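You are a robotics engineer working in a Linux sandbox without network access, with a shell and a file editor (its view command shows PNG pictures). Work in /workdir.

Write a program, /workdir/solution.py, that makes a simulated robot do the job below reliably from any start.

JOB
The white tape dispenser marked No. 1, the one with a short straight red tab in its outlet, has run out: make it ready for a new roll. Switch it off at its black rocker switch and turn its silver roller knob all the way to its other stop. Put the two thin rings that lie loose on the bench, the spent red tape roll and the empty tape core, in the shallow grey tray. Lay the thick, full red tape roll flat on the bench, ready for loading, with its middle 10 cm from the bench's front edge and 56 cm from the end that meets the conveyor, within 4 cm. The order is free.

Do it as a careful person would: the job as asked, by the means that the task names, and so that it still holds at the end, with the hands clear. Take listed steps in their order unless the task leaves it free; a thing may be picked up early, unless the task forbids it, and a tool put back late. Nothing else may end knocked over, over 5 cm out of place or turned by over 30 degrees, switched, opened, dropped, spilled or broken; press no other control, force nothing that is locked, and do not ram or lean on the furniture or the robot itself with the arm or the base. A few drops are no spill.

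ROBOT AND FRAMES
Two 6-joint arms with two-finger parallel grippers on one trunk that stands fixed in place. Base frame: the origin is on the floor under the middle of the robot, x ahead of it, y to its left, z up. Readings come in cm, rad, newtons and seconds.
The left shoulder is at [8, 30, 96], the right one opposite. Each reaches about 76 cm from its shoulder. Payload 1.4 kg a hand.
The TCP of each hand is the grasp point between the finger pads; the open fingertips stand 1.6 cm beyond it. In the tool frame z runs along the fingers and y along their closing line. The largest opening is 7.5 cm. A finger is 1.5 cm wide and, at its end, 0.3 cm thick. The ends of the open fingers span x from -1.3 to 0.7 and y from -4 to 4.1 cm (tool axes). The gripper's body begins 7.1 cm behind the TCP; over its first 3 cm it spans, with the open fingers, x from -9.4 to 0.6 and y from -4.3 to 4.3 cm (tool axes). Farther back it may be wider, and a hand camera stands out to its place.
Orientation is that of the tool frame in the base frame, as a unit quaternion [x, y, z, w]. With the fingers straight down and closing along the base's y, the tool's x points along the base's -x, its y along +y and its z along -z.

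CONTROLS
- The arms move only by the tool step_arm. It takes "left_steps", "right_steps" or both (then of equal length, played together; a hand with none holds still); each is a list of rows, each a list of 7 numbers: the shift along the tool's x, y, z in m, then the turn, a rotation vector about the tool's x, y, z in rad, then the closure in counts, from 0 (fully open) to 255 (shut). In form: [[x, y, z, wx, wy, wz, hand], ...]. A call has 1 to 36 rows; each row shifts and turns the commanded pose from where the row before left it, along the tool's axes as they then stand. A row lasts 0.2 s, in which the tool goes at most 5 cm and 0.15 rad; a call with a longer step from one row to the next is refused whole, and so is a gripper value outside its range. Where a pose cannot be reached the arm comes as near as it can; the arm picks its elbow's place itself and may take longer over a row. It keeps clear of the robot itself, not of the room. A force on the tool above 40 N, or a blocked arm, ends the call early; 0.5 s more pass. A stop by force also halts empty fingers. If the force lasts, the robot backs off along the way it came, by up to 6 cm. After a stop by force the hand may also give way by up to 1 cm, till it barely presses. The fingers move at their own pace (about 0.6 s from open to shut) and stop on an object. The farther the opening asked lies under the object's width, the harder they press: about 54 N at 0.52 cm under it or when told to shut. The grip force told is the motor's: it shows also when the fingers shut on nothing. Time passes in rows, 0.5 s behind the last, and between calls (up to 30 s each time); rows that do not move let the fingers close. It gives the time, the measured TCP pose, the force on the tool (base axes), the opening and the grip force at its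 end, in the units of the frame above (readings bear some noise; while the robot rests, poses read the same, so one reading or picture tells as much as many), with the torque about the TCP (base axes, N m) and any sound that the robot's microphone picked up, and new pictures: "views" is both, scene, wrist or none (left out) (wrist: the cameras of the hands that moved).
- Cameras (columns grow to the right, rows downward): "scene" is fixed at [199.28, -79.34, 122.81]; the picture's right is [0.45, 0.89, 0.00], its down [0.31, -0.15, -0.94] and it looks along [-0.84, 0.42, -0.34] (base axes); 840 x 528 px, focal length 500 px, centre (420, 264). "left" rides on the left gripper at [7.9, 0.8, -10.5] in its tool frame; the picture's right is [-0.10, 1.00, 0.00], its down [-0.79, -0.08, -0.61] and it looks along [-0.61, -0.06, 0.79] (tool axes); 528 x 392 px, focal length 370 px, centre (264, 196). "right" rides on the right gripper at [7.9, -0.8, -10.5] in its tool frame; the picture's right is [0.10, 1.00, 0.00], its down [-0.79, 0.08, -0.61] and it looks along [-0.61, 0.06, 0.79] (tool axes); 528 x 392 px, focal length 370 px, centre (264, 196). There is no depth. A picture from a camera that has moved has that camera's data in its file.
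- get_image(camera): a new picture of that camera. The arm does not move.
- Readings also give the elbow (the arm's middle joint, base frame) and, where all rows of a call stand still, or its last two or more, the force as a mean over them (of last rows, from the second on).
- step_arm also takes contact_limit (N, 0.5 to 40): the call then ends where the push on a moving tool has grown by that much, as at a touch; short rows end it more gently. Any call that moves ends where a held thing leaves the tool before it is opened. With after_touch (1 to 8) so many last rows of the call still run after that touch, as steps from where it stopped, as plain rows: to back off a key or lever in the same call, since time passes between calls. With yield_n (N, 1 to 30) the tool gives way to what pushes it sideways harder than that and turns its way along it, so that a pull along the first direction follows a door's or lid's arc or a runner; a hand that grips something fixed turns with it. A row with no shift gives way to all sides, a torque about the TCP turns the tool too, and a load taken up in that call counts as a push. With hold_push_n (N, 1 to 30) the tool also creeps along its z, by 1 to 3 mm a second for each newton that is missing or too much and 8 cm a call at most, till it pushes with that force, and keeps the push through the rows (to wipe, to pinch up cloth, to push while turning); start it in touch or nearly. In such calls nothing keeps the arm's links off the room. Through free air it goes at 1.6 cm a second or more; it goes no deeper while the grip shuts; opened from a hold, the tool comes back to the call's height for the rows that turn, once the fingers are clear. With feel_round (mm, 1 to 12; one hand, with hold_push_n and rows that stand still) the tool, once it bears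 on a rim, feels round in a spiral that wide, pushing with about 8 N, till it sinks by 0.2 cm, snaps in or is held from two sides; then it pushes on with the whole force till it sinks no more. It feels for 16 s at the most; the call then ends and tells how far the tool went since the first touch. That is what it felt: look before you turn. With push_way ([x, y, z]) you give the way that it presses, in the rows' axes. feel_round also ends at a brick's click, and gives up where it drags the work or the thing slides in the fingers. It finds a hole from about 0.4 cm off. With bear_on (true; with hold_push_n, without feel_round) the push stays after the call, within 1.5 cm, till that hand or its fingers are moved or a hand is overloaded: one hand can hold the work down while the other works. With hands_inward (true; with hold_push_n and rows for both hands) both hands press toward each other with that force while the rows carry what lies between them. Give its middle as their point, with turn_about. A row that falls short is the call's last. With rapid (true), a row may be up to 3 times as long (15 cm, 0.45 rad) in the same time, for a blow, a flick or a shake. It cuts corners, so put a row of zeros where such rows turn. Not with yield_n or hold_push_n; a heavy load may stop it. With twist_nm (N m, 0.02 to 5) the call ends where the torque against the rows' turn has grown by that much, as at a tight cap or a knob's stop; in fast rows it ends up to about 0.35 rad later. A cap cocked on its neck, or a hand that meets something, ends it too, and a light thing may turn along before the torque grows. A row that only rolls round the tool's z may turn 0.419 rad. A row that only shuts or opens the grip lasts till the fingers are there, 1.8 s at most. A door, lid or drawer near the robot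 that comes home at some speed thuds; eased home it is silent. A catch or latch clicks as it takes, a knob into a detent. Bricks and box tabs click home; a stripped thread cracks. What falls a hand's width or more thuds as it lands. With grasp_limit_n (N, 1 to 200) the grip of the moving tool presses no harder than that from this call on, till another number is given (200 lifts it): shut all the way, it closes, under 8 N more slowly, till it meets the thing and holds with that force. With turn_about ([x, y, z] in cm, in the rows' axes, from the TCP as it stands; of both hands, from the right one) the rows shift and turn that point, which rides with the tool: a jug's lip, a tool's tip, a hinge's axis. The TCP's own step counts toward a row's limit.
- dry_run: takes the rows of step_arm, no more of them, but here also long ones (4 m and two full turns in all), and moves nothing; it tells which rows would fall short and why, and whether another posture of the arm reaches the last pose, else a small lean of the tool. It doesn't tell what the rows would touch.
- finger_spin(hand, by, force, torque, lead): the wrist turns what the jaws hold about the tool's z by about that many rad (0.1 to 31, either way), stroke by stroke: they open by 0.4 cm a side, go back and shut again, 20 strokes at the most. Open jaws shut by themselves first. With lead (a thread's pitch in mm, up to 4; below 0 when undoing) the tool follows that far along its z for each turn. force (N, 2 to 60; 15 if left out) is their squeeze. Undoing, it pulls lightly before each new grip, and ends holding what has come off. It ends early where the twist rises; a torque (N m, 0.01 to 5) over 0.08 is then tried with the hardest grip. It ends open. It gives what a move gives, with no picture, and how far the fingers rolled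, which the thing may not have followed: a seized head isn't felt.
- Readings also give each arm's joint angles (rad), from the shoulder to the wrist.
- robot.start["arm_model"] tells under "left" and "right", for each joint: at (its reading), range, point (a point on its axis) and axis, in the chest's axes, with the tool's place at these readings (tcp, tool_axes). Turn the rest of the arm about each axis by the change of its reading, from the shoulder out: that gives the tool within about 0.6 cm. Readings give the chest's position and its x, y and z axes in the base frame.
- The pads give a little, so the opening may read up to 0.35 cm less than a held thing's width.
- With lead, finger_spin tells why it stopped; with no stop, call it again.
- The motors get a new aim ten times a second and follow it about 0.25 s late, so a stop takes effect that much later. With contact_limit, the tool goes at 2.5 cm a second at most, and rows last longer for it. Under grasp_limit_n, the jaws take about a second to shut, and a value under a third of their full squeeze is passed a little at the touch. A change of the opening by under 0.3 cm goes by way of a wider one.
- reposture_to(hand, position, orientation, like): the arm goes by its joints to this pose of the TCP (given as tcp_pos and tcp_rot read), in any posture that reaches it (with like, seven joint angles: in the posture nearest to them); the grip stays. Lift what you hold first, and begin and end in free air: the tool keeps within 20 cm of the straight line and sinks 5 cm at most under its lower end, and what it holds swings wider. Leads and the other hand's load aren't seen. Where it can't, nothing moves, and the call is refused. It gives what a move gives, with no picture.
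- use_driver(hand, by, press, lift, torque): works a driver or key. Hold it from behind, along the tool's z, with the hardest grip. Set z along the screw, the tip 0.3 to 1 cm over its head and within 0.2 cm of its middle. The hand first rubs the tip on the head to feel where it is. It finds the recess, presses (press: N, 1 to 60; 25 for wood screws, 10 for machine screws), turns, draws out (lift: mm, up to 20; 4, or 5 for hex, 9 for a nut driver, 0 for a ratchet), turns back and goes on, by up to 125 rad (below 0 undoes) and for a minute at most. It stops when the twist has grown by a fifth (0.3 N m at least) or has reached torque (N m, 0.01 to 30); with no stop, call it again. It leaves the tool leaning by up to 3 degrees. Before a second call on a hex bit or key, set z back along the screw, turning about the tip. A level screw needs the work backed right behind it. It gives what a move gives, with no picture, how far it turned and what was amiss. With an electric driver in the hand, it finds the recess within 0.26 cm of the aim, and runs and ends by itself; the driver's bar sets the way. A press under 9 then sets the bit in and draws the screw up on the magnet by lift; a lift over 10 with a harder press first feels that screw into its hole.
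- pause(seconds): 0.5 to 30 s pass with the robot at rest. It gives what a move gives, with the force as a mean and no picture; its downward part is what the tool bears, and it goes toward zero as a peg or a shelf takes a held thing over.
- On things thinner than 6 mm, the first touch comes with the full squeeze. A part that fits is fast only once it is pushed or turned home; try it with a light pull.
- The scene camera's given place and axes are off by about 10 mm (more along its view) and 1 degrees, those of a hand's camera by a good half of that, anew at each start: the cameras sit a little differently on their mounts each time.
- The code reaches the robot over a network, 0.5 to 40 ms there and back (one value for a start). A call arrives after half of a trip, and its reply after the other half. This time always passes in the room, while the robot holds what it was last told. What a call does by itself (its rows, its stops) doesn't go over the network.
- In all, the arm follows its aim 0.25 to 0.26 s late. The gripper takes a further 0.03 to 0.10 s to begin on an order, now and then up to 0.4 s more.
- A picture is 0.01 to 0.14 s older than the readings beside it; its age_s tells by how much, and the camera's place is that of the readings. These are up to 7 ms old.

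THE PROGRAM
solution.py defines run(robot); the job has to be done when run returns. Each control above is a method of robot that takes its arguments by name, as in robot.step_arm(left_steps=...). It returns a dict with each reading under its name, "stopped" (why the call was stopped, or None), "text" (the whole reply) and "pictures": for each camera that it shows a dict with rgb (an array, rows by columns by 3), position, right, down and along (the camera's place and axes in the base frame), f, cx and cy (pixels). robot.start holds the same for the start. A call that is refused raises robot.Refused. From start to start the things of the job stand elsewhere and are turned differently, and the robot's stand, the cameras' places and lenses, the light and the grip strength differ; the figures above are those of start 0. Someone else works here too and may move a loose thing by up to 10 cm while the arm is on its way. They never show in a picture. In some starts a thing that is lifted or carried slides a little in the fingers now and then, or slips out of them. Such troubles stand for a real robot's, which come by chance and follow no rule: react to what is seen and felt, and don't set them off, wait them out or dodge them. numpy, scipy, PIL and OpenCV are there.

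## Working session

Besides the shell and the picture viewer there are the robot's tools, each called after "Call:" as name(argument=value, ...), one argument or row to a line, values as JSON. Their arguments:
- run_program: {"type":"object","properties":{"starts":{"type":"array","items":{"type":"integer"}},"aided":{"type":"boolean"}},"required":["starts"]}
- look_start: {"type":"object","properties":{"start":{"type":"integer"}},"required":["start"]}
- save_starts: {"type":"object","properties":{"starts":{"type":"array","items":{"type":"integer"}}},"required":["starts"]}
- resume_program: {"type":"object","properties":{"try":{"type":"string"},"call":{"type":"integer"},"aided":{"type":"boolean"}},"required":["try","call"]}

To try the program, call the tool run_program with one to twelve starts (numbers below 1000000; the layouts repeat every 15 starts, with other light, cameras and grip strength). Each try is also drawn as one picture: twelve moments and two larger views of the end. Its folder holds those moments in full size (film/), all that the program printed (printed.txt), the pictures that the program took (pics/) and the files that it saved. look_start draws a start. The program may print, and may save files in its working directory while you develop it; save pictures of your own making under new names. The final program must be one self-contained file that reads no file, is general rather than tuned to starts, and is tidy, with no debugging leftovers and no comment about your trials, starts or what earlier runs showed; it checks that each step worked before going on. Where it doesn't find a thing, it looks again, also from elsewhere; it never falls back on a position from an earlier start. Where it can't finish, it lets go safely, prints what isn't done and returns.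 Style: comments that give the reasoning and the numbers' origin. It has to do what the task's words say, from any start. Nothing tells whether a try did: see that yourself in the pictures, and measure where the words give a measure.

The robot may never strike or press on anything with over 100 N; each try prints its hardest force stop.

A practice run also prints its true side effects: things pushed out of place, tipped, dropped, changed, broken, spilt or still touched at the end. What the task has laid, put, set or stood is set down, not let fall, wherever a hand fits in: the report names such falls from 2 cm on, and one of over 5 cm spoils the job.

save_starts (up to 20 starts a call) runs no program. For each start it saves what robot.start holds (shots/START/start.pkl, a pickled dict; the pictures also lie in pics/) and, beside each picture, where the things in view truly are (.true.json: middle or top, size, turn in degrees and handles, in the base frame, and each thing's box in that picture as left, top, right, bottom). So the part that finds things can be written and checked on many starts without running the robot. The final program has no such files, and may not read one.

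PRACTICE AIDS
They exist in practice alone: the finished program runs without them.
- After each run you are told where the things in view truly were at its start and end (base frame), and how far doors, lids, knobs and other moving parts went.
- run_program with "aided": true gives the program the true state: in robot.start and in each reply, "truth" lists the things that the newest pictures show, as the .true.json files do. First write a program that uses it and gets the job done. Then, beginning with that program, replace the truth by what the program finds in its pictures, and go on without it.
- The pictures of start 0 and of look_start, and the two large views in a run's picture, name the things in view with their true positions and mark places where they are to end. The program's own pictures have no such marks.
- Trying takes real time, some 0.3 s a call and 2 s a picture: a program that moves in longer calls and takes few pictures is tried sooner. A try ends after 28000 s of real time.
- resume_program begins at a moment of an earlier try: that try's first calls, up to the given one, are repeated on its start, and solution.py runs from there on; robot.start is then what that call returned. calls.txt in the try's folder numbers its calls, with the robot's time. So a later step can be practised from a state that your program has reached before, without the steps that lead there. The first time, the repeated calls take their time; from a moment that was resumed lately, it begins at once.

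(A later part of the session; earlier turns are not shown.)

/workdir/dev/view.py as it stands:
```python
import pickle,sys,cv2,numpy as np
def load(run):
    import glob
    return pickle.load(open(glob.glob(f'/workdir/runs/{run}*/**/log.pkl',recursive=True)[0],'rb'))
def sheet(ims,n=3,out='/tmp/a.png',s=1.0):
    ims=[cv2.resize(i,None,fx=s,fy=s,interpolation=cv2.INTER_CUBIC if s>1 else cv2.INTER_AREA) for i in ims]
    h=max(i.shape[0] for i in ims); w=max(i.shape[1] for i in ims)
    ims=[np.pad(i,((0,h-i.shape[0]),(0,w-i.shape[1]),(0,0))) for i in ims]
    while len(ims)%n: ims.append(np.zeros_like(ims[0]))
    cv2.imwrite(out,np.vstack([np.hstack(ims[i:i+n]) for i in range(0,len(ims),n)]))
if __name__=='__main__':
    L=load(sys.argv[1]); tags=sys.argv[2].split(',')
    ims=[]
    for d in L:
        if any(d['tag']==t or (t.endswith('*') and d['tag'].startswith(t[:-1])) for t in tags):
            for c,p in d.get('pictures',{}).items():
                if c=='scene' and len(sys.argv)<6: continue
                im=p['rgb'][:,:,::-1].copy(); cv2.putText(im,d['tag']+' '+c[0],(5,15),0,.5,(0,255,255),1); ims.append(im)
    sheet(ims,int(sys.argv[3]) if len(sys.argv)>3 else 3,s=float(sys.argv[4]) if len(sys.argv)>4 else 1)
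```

Call:
run_program(
  starts=[1,3,7,10,13,14],
  aided=true,
)

```text
start 1: the program ran to its end; ended at 42 s after 25 calls; force stops 0; side effects: none; picture: runs/004_start1/film.png
truly, at the start (base frame, cm): first dispenser roller knob middle [50.8, -20.3, 94.6], turned to 70.0 degrees (shut -70.0, open 70.0); spent tape roll middle [53.4, -5.4, 79.0], turned 0.0 degrees; waste tray middle [65.0, 14.0, 80.5], turned -90.0 degrees; empty tape core middle [65.0, -4.0, 79.0], turned -90.0 degrees; tape roll middle [53.5, 40.4, 79.0], turned -88.0 degrees; bench dispenser corner top [103.0, -7.0, 78.0], turned -90.0 degrees; tape tab middle [46.1, -20.9, 85.9], its own corners [[43.0, -20.3, 85.6], [43.3, -22.3, 85.6], [49.2, -21.5, 86.0], [48.9, -19.5, 86.0]], 100% lying open; short tape strip middle [47.5, -34.9, 78.8], its own corners [[55.5, -32.9, 74.6], [55.7, -34.9, 74.6], [51.0, -35.5, 86.0], [50.8, -33.5, 86.0]], 56% lying open; second dispenser roller knob middle [52.6, -34.3, 94.6], turned to 70.0 degrees (shut -70.0, open 70.0); first tape dispenser middle [58.3, -20.9, 85.7], turned -82.0 degrees; tape scrap middle [50.1, -49.6, 78.0], its own corners [[48.4, -49.1, 78.0], [48.9, -51.0, 78.0], [51.9, -50.1, 78.0], [51.3, -48.2, 78.0]], 100% lying open; second tape dispenser middle [60.1, -34.9, 85.7], turned -82.0 degrees; first dispenser mode switch middle [64.8, -24.3, 93.9], turned to -7.0 degrees (shut -7.0, open 7.0); second dispenser mode switch middle [66.6, -38.3, 93.9], turned to -7.0 degrees (shut -7.0, open 7.0); first dispenser reel hub middle [66.5, -18.8, 91.0], turned to 0.0 degrees (shut 0.0, open 360.0); cable clip box middle [76.5, 35.4, 86.4], turned -89.0 degrees
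truly, at the end (base frame, cm): first dispenser roller knob middle [50.8, -20.3, 94.6], turned to 70.0 degrees (shut -70.0, open 70.0); spent tape roll middle [53.4, -5.4, 79.0], turned 0.0 degrees; waste tray middle [65.0, 14.0, 80.5], turned -90.0 degrees; empty tape core middle [65.0, -4.0, 79.0], turned -90.0 degrees; tape roll middle [53.5, 40.4, 79.0], turned -88.0 degrees; bench dispenser corner top [103.0, -7.0, 78.0], turned -90.0 degrees; second dispenser power switch middle [53.0, -40.1, 93.9], turned to 7.0 degrees (shut -7.0, open 7.0); second dispenser roller knob middle [52.6, -34.3, 94.6], turned to 70.0 degrees (shut -70.0, open 70.0); second dispenser feed key middle [55.5, -39.7, 93.6], slid to -0.0 (shut 0.0, open 0.2); second dispenser tab length key middle [57.4, -39.5, 93.6], slid to -0.0 (shut 0.0, open 0.2); tape scrap middle [50.1, -49.6, 78.0], its own corners [[48.4, -49.1, 78.0], [48.9, -51.0, 78.0], [51.9, -50.1, 78.0], [51.3, -48.2, 78.0]], 100% lying open; tape scrap middle [49.1, -55.6, 78.0], its own corners [[47.2, -54.7, 78.3], [47.1, -56.3, 78.2], [51.1, -56.4, 78.0], [51.2, -54.8, 78.0]], 100% lying open; tape scrap middle [50.2, -52.1, 77.8], its own corners [[48.8, -51.7, 77.0], [48.8, -53.7, 77.3], [52.4, -52.4, 78.0], [51.7, -50.5, 78.0]], 100% lying open; tape scrap middle [50.5, -44.9, 78.0], its own corners [[48.3, -43.5, 78.1], [47.9, -45.2, 78.1], [52.7, -46.3, 78.0], [53.1, -44.5, 78.0]], 100% lying open; short tape strip middle [47.5, -34.9, 78.8], its own corners [[55.5, -32.9, 74.6], [55.7, -34.9, 74.6], [51.0, -35.5, 86.0], [50.8, -33.5, 86.0]], 56% lying open; tape scrap middle [49.9, -58.3, 77.9], its own corners [[48.8, -57.3, 77.6], [48.8, -58.9, 77.4], [51.1, -59.2, 78.0], [51.3, -57.7, 78.0]], 100% lying open
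truly, parts that move: first dispenser roller knob turns from -70 (shut) to 70 (open) degrees: 70 at the start, 70 to 70 on the way, 70 at the end; second dispenser roller knob turns from -70 (shut) to 70 (open) degrees: 70 at the start, 70 to 70 on the way, 70 at the end; first dispenser mode switch turns from -7 (shut) to 7 (open) degrees: -7 at the start, -7 to -7 on the way, -7 at the end; second dispenser mode switch turns from -7 (shut) to 7 (open) degrees: -7 at the start, -7 to -7 on the way, -7 at the end; first dispenser reel hub turns from 0 (shut) to 360 (open) degrees: 0 at the start, 0 to 0 on the way, 0 at the end; first dispenser power switch turns from -7 (shut) to 7 (open) degrees: 7 at the start, 7 to 7 on the way, 7 at the end; first dispenser feed key slides from 0 (shut) to 2 (open) mm: -0 at the start, -0 to -0 on the way, -0 at the end; second dispenser power switch turns from -7 (shut) to 7 (open) degrees: 7 at the start, 7 to 7 on the way, 7 at the end

start 3: the program ran to its end; ended at 42 s after 25 calls; force stops 0; side effects: none; picture: runs/004_start3/film.png
truly, at the start (base frame, cm): first dispenser power switch middle [46.2, -31.1, 93.9], turned to 7.0 degrees (shut -7.0, open 7.0); first dispenser roller knob middle [45.8, -25.3, 94.6], turned to 70.0 degrees (shut -70.0, open 70.0); spent tape roll middle [48.7, -9.7, 79.0], turned 32.0 degrees; waste tray middle [60.0, 9.0, 80.5], turned -90.0 degrees; empty tape core middle [60.0, -9.0, 79.0], turned -90.0 degrees; tape roll middle [54.2, 29.5, 79.0], turned -89.0 degrees; bench dispenser corner top [98.0, -12.0, 78.0], turned -90.0 degrees; tape tab middle [41.1, -25.9, 85.9], its own corners [[38.0, -25.3, 85.6], [38.3, -27.3, 85.6], [44.2, -26.5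, 86.0], [43.9, -24.5, 86.0]], 100% lying open; short tape strip middle [42.5, -39.9, 78.8], its own corners [[50.5, -37.9, 74.6], [50.7, -39.9, 74.6], [46.0, -40.5, 86.0], [45.8, -38.5, 86.0]], 56% lying open; second dispenser roller knob middle [47.6, -39.3, 94.6], turned to 70.0 degrees (shut -70.0, open 70.0); first tape dispenser middle [53.3, -25.9, 85.7], turned -82.0 degrees; tape scrap middle [45.5, -49.9, 78.0], its own corners [[43.3, -48.5, 78.1], [42.9, -50.2, 78.1], [47.7, -51.3, 78.0], [48.1, -49.5, 78.0]], 100% lying open; second tape dispenser middle [55.1, -39.9, 85.7], turned -82.0 degrees; first dispenser mode switch middle [59.8, -29.3, 93.9], turned to -7.0 degrees (shut -7.0, open 7.0); first dispenser reel hub middle [61.5, -23.8, 91.0], turned to 0.0 degrees (shut 0.0, open 360.0); cable clip box middle [71.5, 30.4, 86.4], turned -89.0 degrees
truly, at the end (base frame, cm): first dispenser power switch middle [46.2, -31.1, 93.9], turned to 7.0 degrees (shut -7.0, open 7.0); first dispenser roller knob middle [45.8, -25.3, 94.6], turned to 70.0 degrees (shut -70.0, open 70.0); spent tape roll middle [48.7, -9.7, 79.0], turned 32.0 degrees; waste tray middle [60.0, 9.0, 80.5], turned -90.0 degrees; empty tape core middle [60.0, -9.0, 79.0], turned -90.0 degrees; tape roll middle [54.2, 29.5, 79.0], turned -89.0 degrees; bench dispenser corner top [98.0, -12.0, 78.0], turned -90.0 degrees; second dispenser roller knob middle [47.6, -39.3, 94.6], turned to 70.0 degrees (shut -70.0, open 70.0); tape scrap middle [44.1, -60.6, 78.0], its own corners [[42.2, -59.7, 78.3], [42.1, -61.3, 78.2], [46.1, -61.4, 78.0], [46.2, -59.8, 78.0]], 100% lying open; tape scrap middle [45.1, -54.6, 78.0], its own corners [[43.4, -54.1, 78.0], [43.9, -56.0, 78.0],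 [46.9, -55.1, 78.0], [46.3, -53.2, 78.0]], 100% lying open; tape scrap middle [45.2, -57.1, 77.8], its own corners [[43.8, -56.7, 77.0], [43.8, -58.7, 77.3], [47.4, -57.4, 78.0], [46.7, -55.5, 78.0]], 100% lying open; tape scrap middle [45.5, -49.9, 78.0], its own corners [[43.3, -48.5, 78.1], [42.9, -50.2, 78.1], [47.7, -51.3, 78.0], [48.1, -49.5, 78.0]], 100% lying open; tape scrap middle [44.9, -63.3, 77.9], its own corners [[43.8, -62.3, 77.6], [43.8, -63.9, 77.4], [46.1, -64.2, 78.0], [46.3, -62.7, 78.0]], 100% lying open; tape scrap middle [52.5, -59.2, 78.0], its own corners [[50.7, -58.9, 78.2], [51.3, -60.6, 78.2], [54.4, -59.4, 78.0], [53.7, -57.7, 78.0]], 100% lying open; second tape dispenser middle [55.1, -39.9, 85.7], turned -82.0 degrees; cable clip box middle [71.5, 30.4, 86.4], turned -89.0 degrees
truly, parts that move: first dispenser power switch turns from -7 (shut) to 7 (open) degrees: 7 at the start, 7 to 7 on the way, 7 at the end; first dispenser roller knob turns from -70 (shut) to 70 (open) degrees: 70 at the start, 70 to 70 on the way, 70 at the end; second dispenser roller knob turns from -70 (shut) to 70 (open) degrees: 70 at the start, 70 to 70 on the way, 70 at the end; first dispenser mode switch turns from -7 (shut) to 7 (open) degrees: -7 at the start, -7 to -7 on the way, -7 at the end; first dispenser reel hub turns from 0 (shut) to 360 (open) degrees: 0 at the start, 0 to 0 on the way, 0 at the end; first dispenser feed key slides from 0 (shut) to 2 (open) mm: -0 at the start, -0 to -0 on the way, -0 at the end; first dispenser tab length key slides from 0 (shut) to 2 (open) mm: -0 at the start, -0 to -0 on the way, -0 at the end; first dispenser short length key slides from 0 (shut) to 2 (open) mm: -0 at the start, -0 to -0 on the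 way, -0 at the end

start 7: the program ran to its end; ended at 45 s after 25 calls; force stops 0; side effects: none; picture: runs/004_start7/film.png
truly, at the start (base frame, cm): first dispenser roller knob middle [50.8, -25.3, 94.6], turned to 70.0 degrees (shut -70.0, open 70.0); spent tape roll middle [53.0, -9.1, 79.0], turned -10.0 degrees; waste tray middle [65.0, 9.0, 80.5], turned -90.0 degrees; empty tape core middle [65.0, -9.0, 79.0], turned -90.0 degrees; tape roll middle [56.7, 31.2, 79.0], turned -175.0 degrees; bench dispenser corner top [103.0, -12.0, 78.0], turned -90.0 degrees; tape scrap middle [49.1, -60.6, 78.0], its own corners [[47.2, -59.7, 78.3], [47.1, -61.3, 78.2], [51.1, -61.4, 78.0], [51.2, -59.8, 78.0]], 100% lying open; tape scrap middle [50.1, -54.6, 78.0], its own corners [[48.4, -54.1, 78.0], [48.9, -56.0, 78.0], [51.9, -55.1, 78.0], [51.3, -53.2, 78.0]], 100% lying open; tape scrap middle [50.2, -57.1, 77.8], its own corners [[48.8, -56.7, 77.0], [48.8, -58.7, 77.3], [52.4, -57.4, 78.0], [51.7, -55.5, 78.0]], 100% lying open; tape scrap middle [49.9, -63.3, 77.9], its own corners [[48.8, -62.3, 77.6], [48.8, -63.9, 77.4], [51.1, -64.2, 78.0], [51.3, -62.7, 78.0]], 100% lying open; tape scrap middle [50.5, -49.9, 78.0], its own corners [[48.3, -48.5, 78.1], [47.9, -50.2, 78.1], [52.7, -51.3, 78.0], [53.1, -49.5, 78.0]], 100% lying open; second dispenser roller knob middle [52.6, -39.3, 94.6], turned to 70.0 degrees (shut -70.0, open 70.0); tape scrap middle [60.7, -57.3, 78.1], its own corners [[57.3, -55.3, 78.0], [56.7, -57.4, 78.0], [64.1, -59.3, 78.0], [64.6, -57.2, 78.0]], 100% lying open; tape scrap middle [60.5, -52.3, 78.0], its own corners [[57.4, -52.5, 78.1], [57.5, -53.2, 78.1], [63.5, -52.0, 78.0], [63.4, -51.3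, 78.0]], 100% lying open; second tape dispenser middle [60.1, -39.9, 85.7], turned -82.0 degrees; cable clip box middle [76.5, 30.4, 86.4], turned -89.0 degrees
truly, at the end (base frame, cm): first dispenser roller knob middle [50.8, -25.3, 94.6], turned to 70.0 degrees (shut -70.0, open 70.0); spent tape roll middle [53.0, -9.1, 79.0], turned -10.0 degrees; waste tray middle [65.0, 9.0, 80.5], turned -90.0 degrees; empty tape core middle [65.0, -9.0, 79.0], turned -90.0 degrees; tape roll middle [56.7, 31.2, 79.0], turned -175.0 degrees; bench dispenser corner top [103.0, -12.0, 78.0], turned -90.0 degrees; second dispenser power switch middle [53.0, -45.1, 93.9], turned to 7.0 degrees (shut -7.0, open 7.0); second dispenser roller knob middle [52.6, -39.3, 94.6], turned to 70.0 degrees (shut -70.0, open 70.0); tape scrap middle [50.1, -54.6, 78.0], its own corners [[48.4, -54.1, 78.0], [48.9, -56.0, 78.0], [51.9, -55.1, 78.0], [51.3, -53.2, 78.0]], 100% lying open; short tape strip middle [47.5, -39.9, 78.8], its own corners [[55.5, -37.9, 74.6], [55.7, -39.9, 74.6], [51.0, -40.5, 86.0], [50.8, -38.5, 86.0]], 56% lying open; tape scrap middle [50.5, -49.9, 78.0], its own corners [[48.3, -48.5, 78.1], [47.9, -50.2, 78.1], [52.7, -51.3, 78.0], [53.1, -49.5, 78.0]], 100% lying open; tape scrap middle [49.1, -60.6, 78.0], its own corners [[47.2, -59.7, 78.3], [47.1, -61.3, 78.2], [51.1, -61.4, 78.0], [51.2, -59.8, 78.0]], 100% lying open; tape scrap middle [50.2, -57.1, 77.8], its own corners [[48.8, -56.7, 77.0], [48.8, -58.7, 77.3], [52.4, -57.4, 78.0], [51.7, -55.5, 78.0]], 100% lying open; tape scrap middle [49.9, -63.3, 77.9], its own corners [[48.8, -62.3, 77.6], [48.8, -63.9, 77.4], [51.1, -64.2, 78.0], [51.3, -62.7, 78.0]], 100% lying open; second tape dispenser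 middle [60.1, -39.9, 85.7], turned -82.0 degrees; tape scrap middle [60.5, -52.3, 78.0], its own corners [[57.4, -52.5, 78.1], [57.5, -53.2, 78.1], [63.5, -52.0, 78.0], [63.4, -51.3, 78.0]], 100% lying open
truly, parts that move: first dispenser roller knob turns from -70 (shut) to 70 (open) degrees: 70 at the start, 70 to 70 on the way, 70 at the end; second dispenser roller knob turns from -70 (shut) to 70 (open) degrees: 70 at the start, 70 to 70 on the way, 70 at the end; first dispenser power switch turns from -7 (shut) to 7 (open) degrees: 7 at the start, 7 to 7 on the way, 7 at the end; first dispenser feed key slides from 0 (shut) to 2 (open) mm: -0 at the start, -0 to -0 on the way, -0 at the end; first dispenser tab length key slides from 0 (shut) to 2 (open) mm: -0 at the start, -0 to -0 on the way, -0 at the end; first dispenser short length key slides from 0 (shut) to 2 (open) mm: -0 at the start, -0 to -0 on the way, -0 at the end; first dispenser long length key slides from 0 (shut) to 2 (open) mm: -0 at the start, -0 to -0 on the way, -0 at the end; second dispenser long length key slides from 0 (shut) to 2 (open) mm: -0 at the start, -0 to -0 on the way, -0 at the end

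start 10: the program ran to its end; ended at 42 s after 25 calls; force stops 0; side effects: none; picture: runs/004_start10/film.png
truly, at the start (base frame, cm): first dispenser power switch middle [56.2, -31.1, 93.9], turned to 7.0 degrees (shut -7.0, open 7.0); first dispenser roller knob middle [55.8, -25.3, 94.6], turned to 70.0 degrees (shut -70.0, open 70.0); spent tape roll middle [59.2, -10.7, 79.0], turned 179.0 degrees; waste tray middle [70.0, 9.0, 80.5], turned -90.0 degrees; empty tape core middle [70.4, -8.1, 79.0], turned -78.0 degrees; tape roll middle [63.2, 32.7, 79.0], turned -180.0 degrees; bench dispenser corner top [108.0, -12.0, 78.0], turned -90.0 degrees; tape tab middle [51.1, -25.9, 85.9], its own corners [[48.0, -25.3, 85.6], [48.3, -27.3, 85.6], [54.2, -26.5, 86.0], [53.9, -24.5, 86.0]], 100% lying open; short tape strip middle [52.5, -39.9, 78.8], its own corners [[60.5, -37.9, 74.6], [60.7, -39.9, 74.6], [56.0, -40.5, 86.0], [55.8, -38.5, 86.0]], 56% lying open; second dispenser roller knob middle [57.6, -39.3, 94.6], turned to 70.0 degrees (shut -70.0, open 70.0); first tape dispenser middle [63.3, -25.9, 85.7], turned -82.0 degrees; second tape dispenser middle [65.1, -39.9, 85.7], turned -82.0 degrees; first dispenser mode switch middle [69.8, -29.3, 93.9], turned to -7.0 degrees (shut -7.0, open 7.0); first dispenser reel hub middle [71.5, -23.8, 91.0], turned to 0.0 degrees (shut 0.0, open 360.0); second dispenser reel hub middle [73.3, -37.8, 91.0], turned to 0.1 degrees (shut 0.0, open 360.0); second dispenser mode switch middle [71.6, -43.3, 93.9], turned to -7.0 degrees (shut -7.0, open 7.0)
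truly, at the end (base frame, cm): first dispenser power switch middle [56.2, -31.1, 93.9], turned to 7.0 degrees (shut -7.0, open 7.0); first dispenser roller knob middle [55.8, -25.3, 94.6], turned to 70.0 degrees (shut -70.0, open 70.0); spent tape roll middle [59.2, -10.7, 79.0], turned 179.0 degrees; waste tray middle [70.0, 9.0, 80.5], turned -90.0 degrees; empty tape core middle [70.4, -8.1, 79.0], turned -78.0 degrees; tape roll middle [63.2, 32.7, 79.0], turned -180.0 degrees; bench dispenser corner top [108.0, -12.0, 78.0], turned -90.0 degrees; second dispenser power switch middle [58.0, -45.1, 93.9], turned to 7.0 degrees (shut -7.0, open 7.0); second dispenser roller knob middle [57.6, -39.3, 94.6], turned to 70.0 degrees (shut -70.0, open 70.0); second dispenser feed key middle [60.5, -44.7, 93.6], slid to -0.0 (shut 0.0, open 0.2); second dispenser tab length key middle [62.4, -44.5, 93.6], slid to -0.0 (shut 0.0, open 0.2); tape scrap middle [55.1, -54.6, 78.0], its own corners [[53.4, -54.1, 78.0], [53.9, -56.0, 78.0], [56.9, -55.1, 78.0], [56.3, -53.2, 78.0]], 100% lying open; tape scrap middle [54.1, -60.6, 78.0], its own corners [[52.2, -59.7, 78.3], [52.1, -61.3, 78.2], [56.1, -61.4, 78.0], [56.2, -59.8, 78.0]], 100% lying open; tape scrap middle [55.2, -57.1, 77.8], its own corners [[53.8, -56.7, 77.0], [53.8, -58.7, 77.3], [57.4, -57.4, 78.0], [56.7, -55.5, 78.0]], 100% lying open; tape scrap middle [55.5, -49.9, 78.0], its own corners [[53.3, -48.5, 78.1], [52.9, -50.2, 78.1], [57.7, -51.3, 78.0], [58.1, -49.5, 78.0]], 100% lying open; short tape strip middle [52.5, -39.9, 78.8], its own corners [[60.5, -37.9, 74.6], [60.7, -39.9, 74.6], [56.0, -40.5, 86.0], [55.8, -38.5, 86.0]], 56% lying open
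truly, parts that move: first dispenser power switch turns from -7 (shut) to 7 (open) degrees: 7 at the start, 7 to 7 on the way, 7 at the end; first dispenser roller knob turns from -70 (shut) to 70 (open) degrees: 70 at the start, 70 to 70 on the way, 70 at the end; second dispenser roller knob turns from -70 (shut) to 70 (open) degrees: 70 at the start, 70 to 70 on the way, 70 at the end; first dispenser mode switch turns from -7 (shut) to 7 (open) degrees: -7 at the start, -7 to -7 on the way, -7 at the end; first dispenser reel hub turns from 0 (shut) to 360 (open) degrees: 0 at the start, 0 to 0 on the way, 0 at the end; second dispenser reel hub turns from 0 (shut) to 360 (open) degrees: 0.1 at the start, 0.1 to 0.1 on the way, 0.1 at the end; second dispenser mode switch turns from -7 (shut) to 7 (open) degrees: -7 at the start, -7 to -7 on the way, -7 at the end; first dispenser feed key slides from 0 (shut) to 2 (open) mm: -0 at the start, -0 to -0 on the way, -0 at the end
  path room -1.655900929914571
  path room -2.7372611386844596
  path room -0.3949916883890592

start 13: the program ran to its end; ended at 42 s after 25 calls; force stops 0; side effects: none; picture: runs/004_start13/film.png
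truly, at the start (base frame, cm): first dispenser power switch middle [51.2, -21.1, 93.9], turned to 7.0 degrees (shut -7.0, open 7.0); first dispenser roller knob middle [50.8, -15.3, 94.6], turned to 70.0 degrees (shut -70.0, open 70.0); spent tape roll middle [53.3, -0.5, 79.0], turned -68.0 degrees; waste tray middle [65.0, 19.0, 80.5], turned -90.0 degrees; empty tape core middle [65.0, 1.0, 79.0], turned -90.0 degrees; tape roll middle [58.5, 39.3, 79.0], turned 4.0 degrees; bench dispenser corner top [103.0, -2.0, 78.0], turned -90.0 degrees; short tape strip middle [47.5, -29.9, 78.8], its own corners [[55.5, -27.9, 74.6], [55.7, -29.9, 74.6], [51.0, -30.5, 86.0], [50.8, -28.5, 86.0]], 56% lying open; second dispenser roller knob middle [52.6, -29.3, 94.6], turned to 70.0 degrees (shut -70.0, open 70.0); second dispenser power switch middle [53.0, -35.1, 93.9], turned to 7.0 degrees (shut -7.0, open 7.0); tape scrap middle [50.5, -39.9, 78.0], its own corners [[48.3, -38.5, 78.1], [47.9, -40.2, 78.1], [52.7, -41.3, 78.0], [53.1, -39.5, 78.0]], 100% lying open; tape scrap middle [49.1, -50.6, 78.0], its own corners [[47.2, -49.7, 78.3], [47.1, -51.3, 78.2], [51.1, -51.4, 78.0], [51.2, -49.8, 78.0]], 100% lying open; second tape dispenser middle [60.1, -29.9, 85.7], turned -82.0 degrees; first tape dispenser middle [58.3, -15.9, 85.7], turned -82.0 degrees; first dispenser mode switch middle [64.8, -19.3, 93.9], turned to -7.0 degrees (shut -7.0, open 7.0); second dispenser mode switch middle [66.6, -33.3, 93.9], turned to -7.0 degrees (shut -7.0, open 7.0)
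truly, at the end (base frame, cm): first dispenser power switch middle [51.2, -21.1, 93.9], turned to 7.0 degrees (shut -7.0, open 7.0); first dispenser roller knob middle [50.8, -15.3, 94.6], turned to 70.0 degrees (shut -70.0, open 70.0); spent tape roll middle [53.3, -0.5, 79.0], turned -68.0 degrees; waste tray middle [65.0, 19.0, 80.5], turned -90.0 degrees; empty tape core middle [65.0, 1.0, 79.0], turned -90.0 degrees; tape roll middle [58.5, 39.3, 79.0], turned 4.0 degrees; bench dispenser corner top [103.0, -2.0, 78.0], turned -90.0 degrees; second dispenser power switch middle [53.0, -35.1, 93.9], turned to 7.0 degrees (shut -7.0, open 7.0); second dispenser roller knob middle [52.6, -29.3, 94.6], turned to 70.0 degrees (shut -70.0, open 70.0); second dispenser feed key middle [55.5, -34.7, 93.6], slid to -0.0 (shut 0.0, open 0.2); second dispenser tab length key middle [57.4, -34.5, 93.6], slid to -0.0 (shut 0.0, open 0.2); tape scrap middle [50.1, -44.6, 78.0], its own corners [[48.4, -44.1, 78.0], [48.9, -46.0, 78.0], [51.9, -45.1, 78.0], [51.3, -43.2, 78.0]], 100% lying open; tape scrap middle [50.5, -39.9, 78.0], its own corners [[48.3, -38.5, 78.1], [47.9, -40.2, 78.1], [52.7, -41.3, 78.0], [53.1, -39.5, 78.0]], 100% lying open; tape scrap middle [49.1, -50.6, 78.0], its own corners [[47.2, -49.7, 78.3], [47.1, -51.3, 78.2], [51.1, -51.4, 78.0], [51.2, -49.8, 78.0]], 100% lying open; short tape strip middle [47.5, -29.9, 78.8], its own corners [[55.5, -27.9, 74.6], [55.7, -29.9, 74.6], [51.0, -30.5, 86.0], [50.8, -28.5, 86.0]], 56% lying open; tape scrap middle [50.2, -47.1, 77.8], its own corners [[48.8, -46.7, 77.0], [48.8, -48.7, 77.3], [52.4, -47.4, 78.0], [51.7, -45.5, 78.0]], 100% lying open
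truly, parts that move: first dispenser power switch turns from -7 (shut) to 7 (open) degrees: 7 at the start, 7 to 7 on the way, 7 at the end; first dispenser roller knob turns from -70 (shut) to 70 (open) degrees: 70 at the start, 70 to 70 on the way, 70 at the end; second dispenser roller knob turns from -70 (shut) to 70 (open) degrees: 70 at the start, 70 to 70 on the way, 70 at the end; second dispenser power switch turns from -7 (shut) to 7 (open) degrees: 7 at the start, 7 to 7 on the way, 7 at the end; first dispenser mode switch turns from -7 (shut) to 7 (open) degrees: -7 at the start, -7 to -7 on the way, -7 at the end; second dispenser mode switch turns from -7 (shut) to 7 (open) degrees: -7 at the start, -7 to -7 on the way, -7 at the end; first dispenser feed key slides from 0 (shut) to 2 (open) mm: -0 at the start, -0 to -0 on the way, -0 at the end; second dispenser feed key slides from 0 (shut) to 2 (open) mm: -0 at the start, -0 to -0 on the way, -0 at the end

start 14: the program ran to its end; ended at 42 s after 25 calls; force stops 0; side effects: none; picture: runs/004_start14/film.png
truly, at the start (base frame, cm): first dispenser power switch middle [46.2, -26.1, 93.9], turned to 7.0 degrees (shut -7.0, open 7.0); first dispenser roller knob middle [45.8, -20.3, 94.6], turned to 70.0 degrees (shut -70.0, open 70.0); spent tape roll middle [47.9, -5.5, 79.0], turned 96.0 degrees; waste tray middle [58.6, 16.1, 80.5], turned -91.0 degrees; empty tape core middle [60.0, -4.0, 79.0], turned -90.0 degrees; tape roll middle [49.2, 41.7, 79.0], turned -7.0 degrees; bench dispenser corner top [98.0, -7.0, 78.0], turned -90.0 degrees; short tape strip middle [42.5, -34.9, 78.8], its own corners [[50.5, -32.9, 74.6], [50.7, -34.9, 74.6], [46.0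, -35.5, 86.0], [45.8, -33.5, 86.0]], 56% lying open; second dispenser roller knob middle [47.6, -34.3, 94.6], turned to 70.0 degrees (shut -70.0, open 70.0); tape scrap middle [45.5, -44.9, 78.0], its own corners [[43.3, -43.5, 78.1], [42.9, -45.2, 78.1], [47.7, -46.3, 78.0], [48.1, -44.5, 78.0]], 100% lying open; first tape dispenser middle [53.3, -20.9, 85.7], turned -82.0 degrees; second tape dispenser middle [55.1, -34.9, 85.7], turned -82.0 degrees; tape scrap middle [45.1, -49.6, 78.0], its own corners [[43.4, -49.1, 78.0], [43.9, -51.0, 78.0], [46.9, -50.1, 78.0], [46.3, -48.2, 78.0]], 100% lying open; first dispenser mode switch middle [59.8, -24.3, 93.9], turned to -7.0 degrees (shut -7.0, open 7.0); cable clip box middle [71.5, 35.4, 86.4], turned -89.0 degrees; second dispenser mode switch middle [61.6, -38.3, 93.9], turned to -7.0 degrees (shut -7.0, open 7.0)
truly, at the end (base frame, cm): first dispenser power switch middle [46.2, -26.1, 93.9], turned to 7.0 degrees (shut -7.0, open 7.0); first dispenser roller knob middle [45.8, -20.3, 94.6], turned to 70.0 degrees (shut -70.0, open 70.0); spent tape roll middle [47.9, -5.5, 79.0], turned 96.0 degrees; waste tray middle [58.6, 16.1, 80.5], turned -91.0 degrees; empty tape core middle [60.0, -4.0, 79.0], turned -90.0 degrees; tape roll middle [49.2, 41.7, 79.0], turned -7.0 degrees; bench dispenser corner top [98.0, -7.0, 78.0], turned -90.0 degrees; second dispenser power switch middle [48.0, -40.1, 93.9], turned to 7.0 degrees (shut -7.0, open 7.0); second dispenser roller knob middle [47.6, -34.3, 94.6], turned to 70.0 degrees (shut -70.0, open 70.0); tape scrap middle [45.1, -49.6, 78.0], its own corners [[43.4, -49.1, 78.0], [43.9, -51.0, 78.0], [46.9, -50.1, 78.0], [46.3, -48.2, 78.0]], 100% lying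 open; tape scrap middle [44.1, -55.6, 78.0], its own corners [[42.2, -54.7, 78.3], [42.1, -56.3, 78.2], [46.1, -56.4, 78.0], [46.2, -54.8, 78.0]], 100% lying open; tape scrap middle [45.2, -52.1, 77.8], its own corners [[43.8, -51.7, 77.0], [43.8, -53.7, 77.3], [47.4, -52.4, 78.0], [46.7, -50.5, 78.0]], 100% lying open; tape scrap middle [45.5, -44.9, 78.0], its own corners [[43.3, -43.5, 78.1], [42.9, -45.2, 78.1], [47.7, -46.3, 78.0], [48.1, -44.5, 78.0]], 100% lying open; short tape strip middle [42.5, -34.9, 78.8], its own corners [[50.5, -32.9, 74.6], [50.7, -34.9, 74.6], [46.0, -35.5, 86.0], [45.8, -33.5, 86.0]], 56% lying open; tape scrap middle [44.9, -58.3, 77.9], its own corners [[43.8, -57.3, 77.6], [43.8, -58.9, 77.4], [46.1, -59.2, 78.0], [46.3, -57.7, 78.0]], 100% lying open; second tape dispenser middle [55.1, -34.9, 85.7], turned -82.0 degrees
truly, parts that move: first dispenser power switch turns from -7 (shut) to 7 (open) degrees: 7 at the start, 7 to 7 on the way, 7 at the end; first dispenser roller knob turns from -70 (shut) to 70 (open) degrees: 70 at the start, 70 to 70 on the way, 70 at the end; second dispenser roller knob turns from -70 (shut) to 70 (open) degrees: 70 at the start, 70 to 70 on the way, 70 at the end; first dispenser mode switch turns from -7 (shut) to 7 (open) degrees: -7 at the start, -7 to -7 on the way, -7 at the end; second dispenser mode switch turns from -7 (shut) to 7 (open) degrees: -7 at the start, -7 to -7 on the way, -7 at the end; first dispenser feed key slides from 0 (shut) to 2 (open) mm: -0 at the start, -0 to -0 on the way, -0 at the end; first dispenser tab length key slides from 0 (shut) to 2 (open) mm: -0 at the start, -0 to -0 on the way, -0 at the end; second dispenser feed key slides from 0 (shut) to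 2 (open) mm: -0 at the start, -0 to -0 on the way, -0 at the end
```

```bash
cd /workdir/dev
cat > data.py <<'E'
import pickle,glob,numpy as np,json
def logs(pat='00[34]'):
    for f in sorted(glob.glob(f'/workdir/runs/{pat}*/log.pkl')):
        yield f.split('/')[-2],pickle.load(open(f,'rb'))
def truth_of(L):
    T={}
    for d in L:
        for t in d.get('truth',[]) or []: T.setdefault(t['name'],t)
    return T
E
cat > t1.py <<'E'
from data import *
from view import sheet
import cv2
from scipy import ndimage
ims=[]
def notfinger(rgb):
    f=cv2.GaussianBlur(rgb.astype('f4'),(0,0),.6)
    m=f.mean(2)
    chroma=(f.max(2)-f.min(2))/(m+20)
    return np.maximum(np.clip((chroma-.12)/.2,0,1),np.clip((m-110)/60,0,1))
for n,L in logs():
    for side in ('left','right'):
        P=[d['pictures'][side]['rgb'] for d in L if side in d.get('pictures',{})][:3]
        s=np.mean([notfinger(p) for p in P],0)
        a=np.hstack([P[0][135:215,115:195,::-1],P[0][135:215,335:415,::-1]])
        b=np.hstack([s[135:215,115:195],s[135:215,335:415]])
        ims.append(np.vstack([a,np.dstack([b*255]*3).astype('u1')]))
sheet(ims,5,s=2)
E
python3 t1.py
```

```text
(no output)
```

View /tmp/a.png

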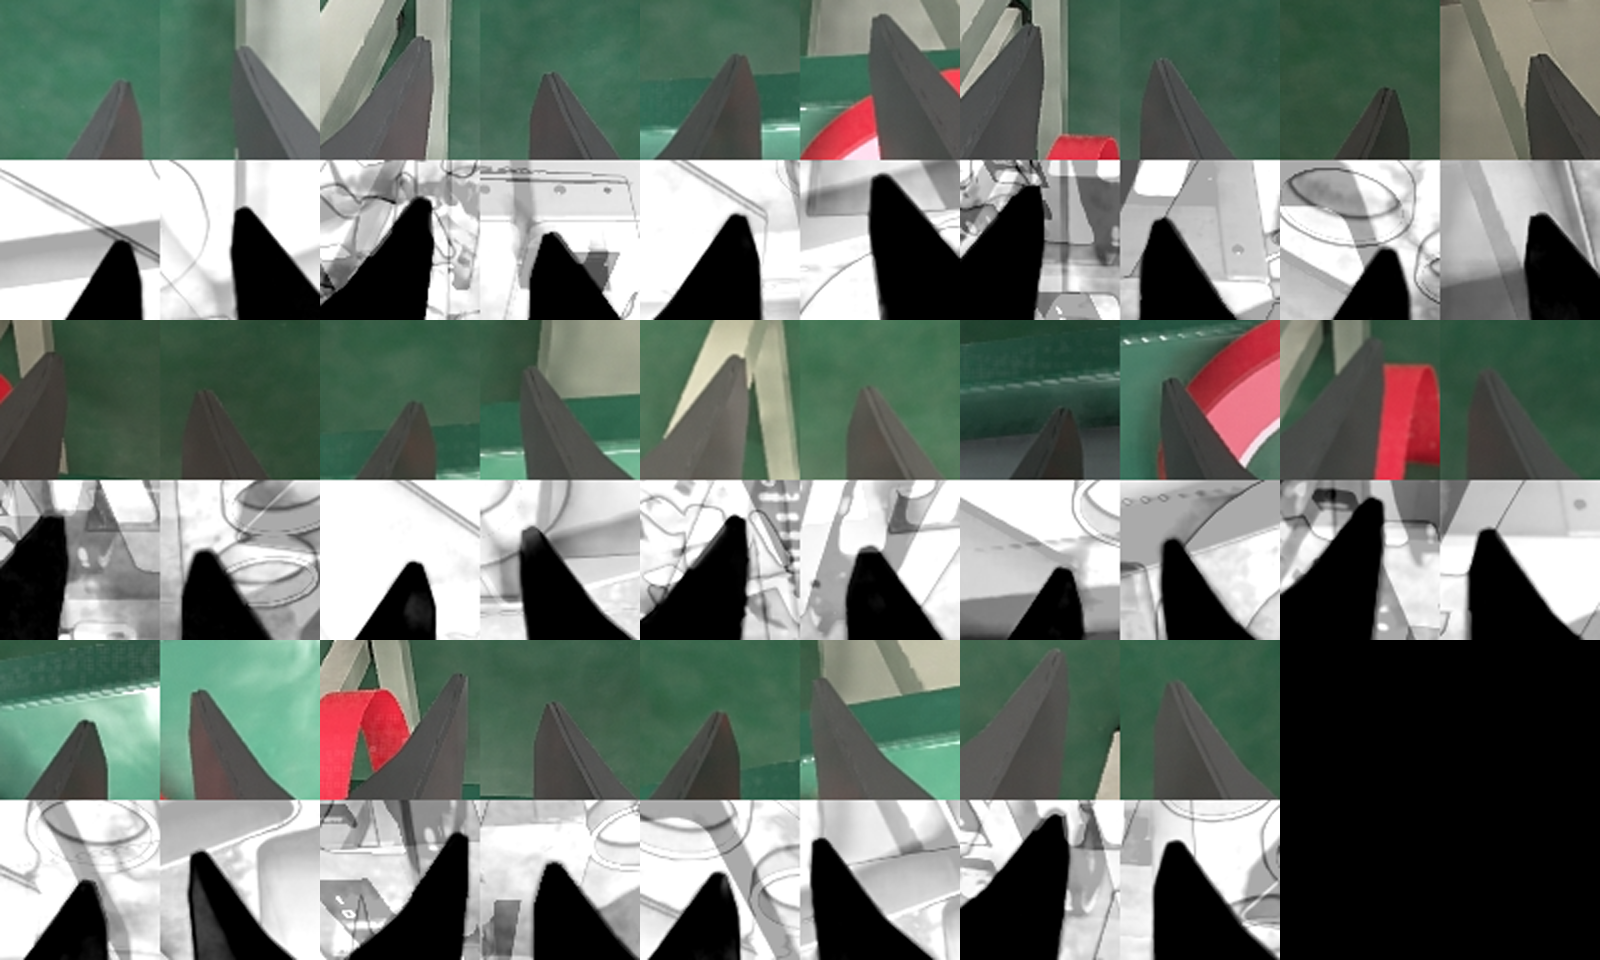

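```bash
cd /workdir/dev; cat > t2.py <<'E'
from data import *
import cv2
from scipy import ndimage
def notfinger(rgb):
    f=cv2.GaussianBlur(rgb.astype('f4'),(0,0),.6)
    m=f.mean(2)
    chroma=(f.max(2)-f.min(2))/(m+20)
    return np.maximum(np.clip((chroma-.12)/.2,0,1),np.clip((m-110)/60,0,1))
prof={0:[],1:[]}; full=[]
for n,L in logs():
    for side in ('left','right'):
        P=[d['pictures'][side]['rgb'] for d in L if side in d.get('pictures',{})]
        s=np.mean([notfinger(p) for p in P],0)
        if side=='left': s=s[:,::-1]
        S=cv2.resize(s,None,fx=4,fy=4,interpolation=cv2.INTER_CUBIC)<0.33
        lab,_=ndimage.label(S); out=[]
        for k,seed in enumerate([(300,90),(300,400)]):
            m=lab==lab[seed[0]*4,seed[1]*4]
            if k==0: m[:,264*4:]=0
            else: m[:,:264*4]=0
            top=np.flatnonzero(m.any(1))[0]
            u0=np.flatnonzero(m[top+8]).mean()
            rows=[2,6,12,20,30,60,100,150]
            prof[k].append([[(np.flatnonzero(m[top+r*4])[j]-u0)/4 for j in (0,-1)] for r in rows])
            out+=[(u0+.5)/4,top/4]
        print(n,side,np.round(out,1),round(np.hypot(out[2]-out[0],out[3]-out[1]),1),L[0][side+'_width']); full.append(out)
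for k in prof: print(np.round(np.median(prof[k],0),1).tolist()); print(np.round(np.std(prof[k],0),1).tolist())
print(np.mean(full,0),np.std(full,0))
E
python3 t2.py
```

```text
003_start8 left [151.1 158.8 352.2 175.8] 201.8 7.51
003_start8 right [165.6 153.5 371.  171.5] 206.2 7.49
004_start1 left [152.  142.2 364.1 162.5] 213.1 7.5
004_start1 right [150.2 147.  356.2 164.2] 206.7 7.52
004_start10 left [142.9 161.8 359.4 178.5] 217.1 7.5
004_start10 right [138.4 149.5 357.6 169.5] 220.1 7.49
004_start13 left [167.4 158.5 365.5 176. ] 198.9 7.47
004_start13 right [162.9 153.  369.8 168.5] 207.5 7.51
004_start14 left [167.  163.8 361.4 179.8] 195.0 7.48
004_start14 right [161.5 143.5 359.1 160. ] 198.3 7.49
004_start3 left [172.8 160.2 369.4 175.5] 197.2 7.48
004_start3 right [184.4 151.8 372.1 166.5] 188.3 7.49
004_start7 left [182.6 153.8 373.5 171.2] 191.7 7.51
004_start7 right [162.9 141.8 363.  156.2] 200.6 7.49
[[-4.1, 4.1], [-7.5, 5.1], [-12.2, 5.3], [-18.6, 6.0], [-26.8, 5.4], [-58.6, 2.1], [-108.0, -3.6], [-150.8, -11.2]]
[[1.5, 0.5], [2.1, 1.2], [32.5, 1.5], [30.9, 1.4], [27.8, 2.4], [13.5, 1.6], [10.0, 1.5], [7.9, 1.4]]
[[-4.1, 4.1], [-5.6, 7.1], [-7.5, 11.6], [-9.8, 17.1], [-10.6, 24.2], [-11.1, 51.4], [-10.6, 93.4], [-9.6, 142.9]]
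[[0.4, 0.4], [0.5, 0.3], [0.4, 0.5], [0.5, 0.7], [0.6, 27.7], [0.8, 40.0], [1.0, 25.1], [1.2, 6.2]]
[161.54812718 152.78571429 363.88392857 169.69642857] [13.05340536  7.02219513  6.33081048  6.87787509]
```

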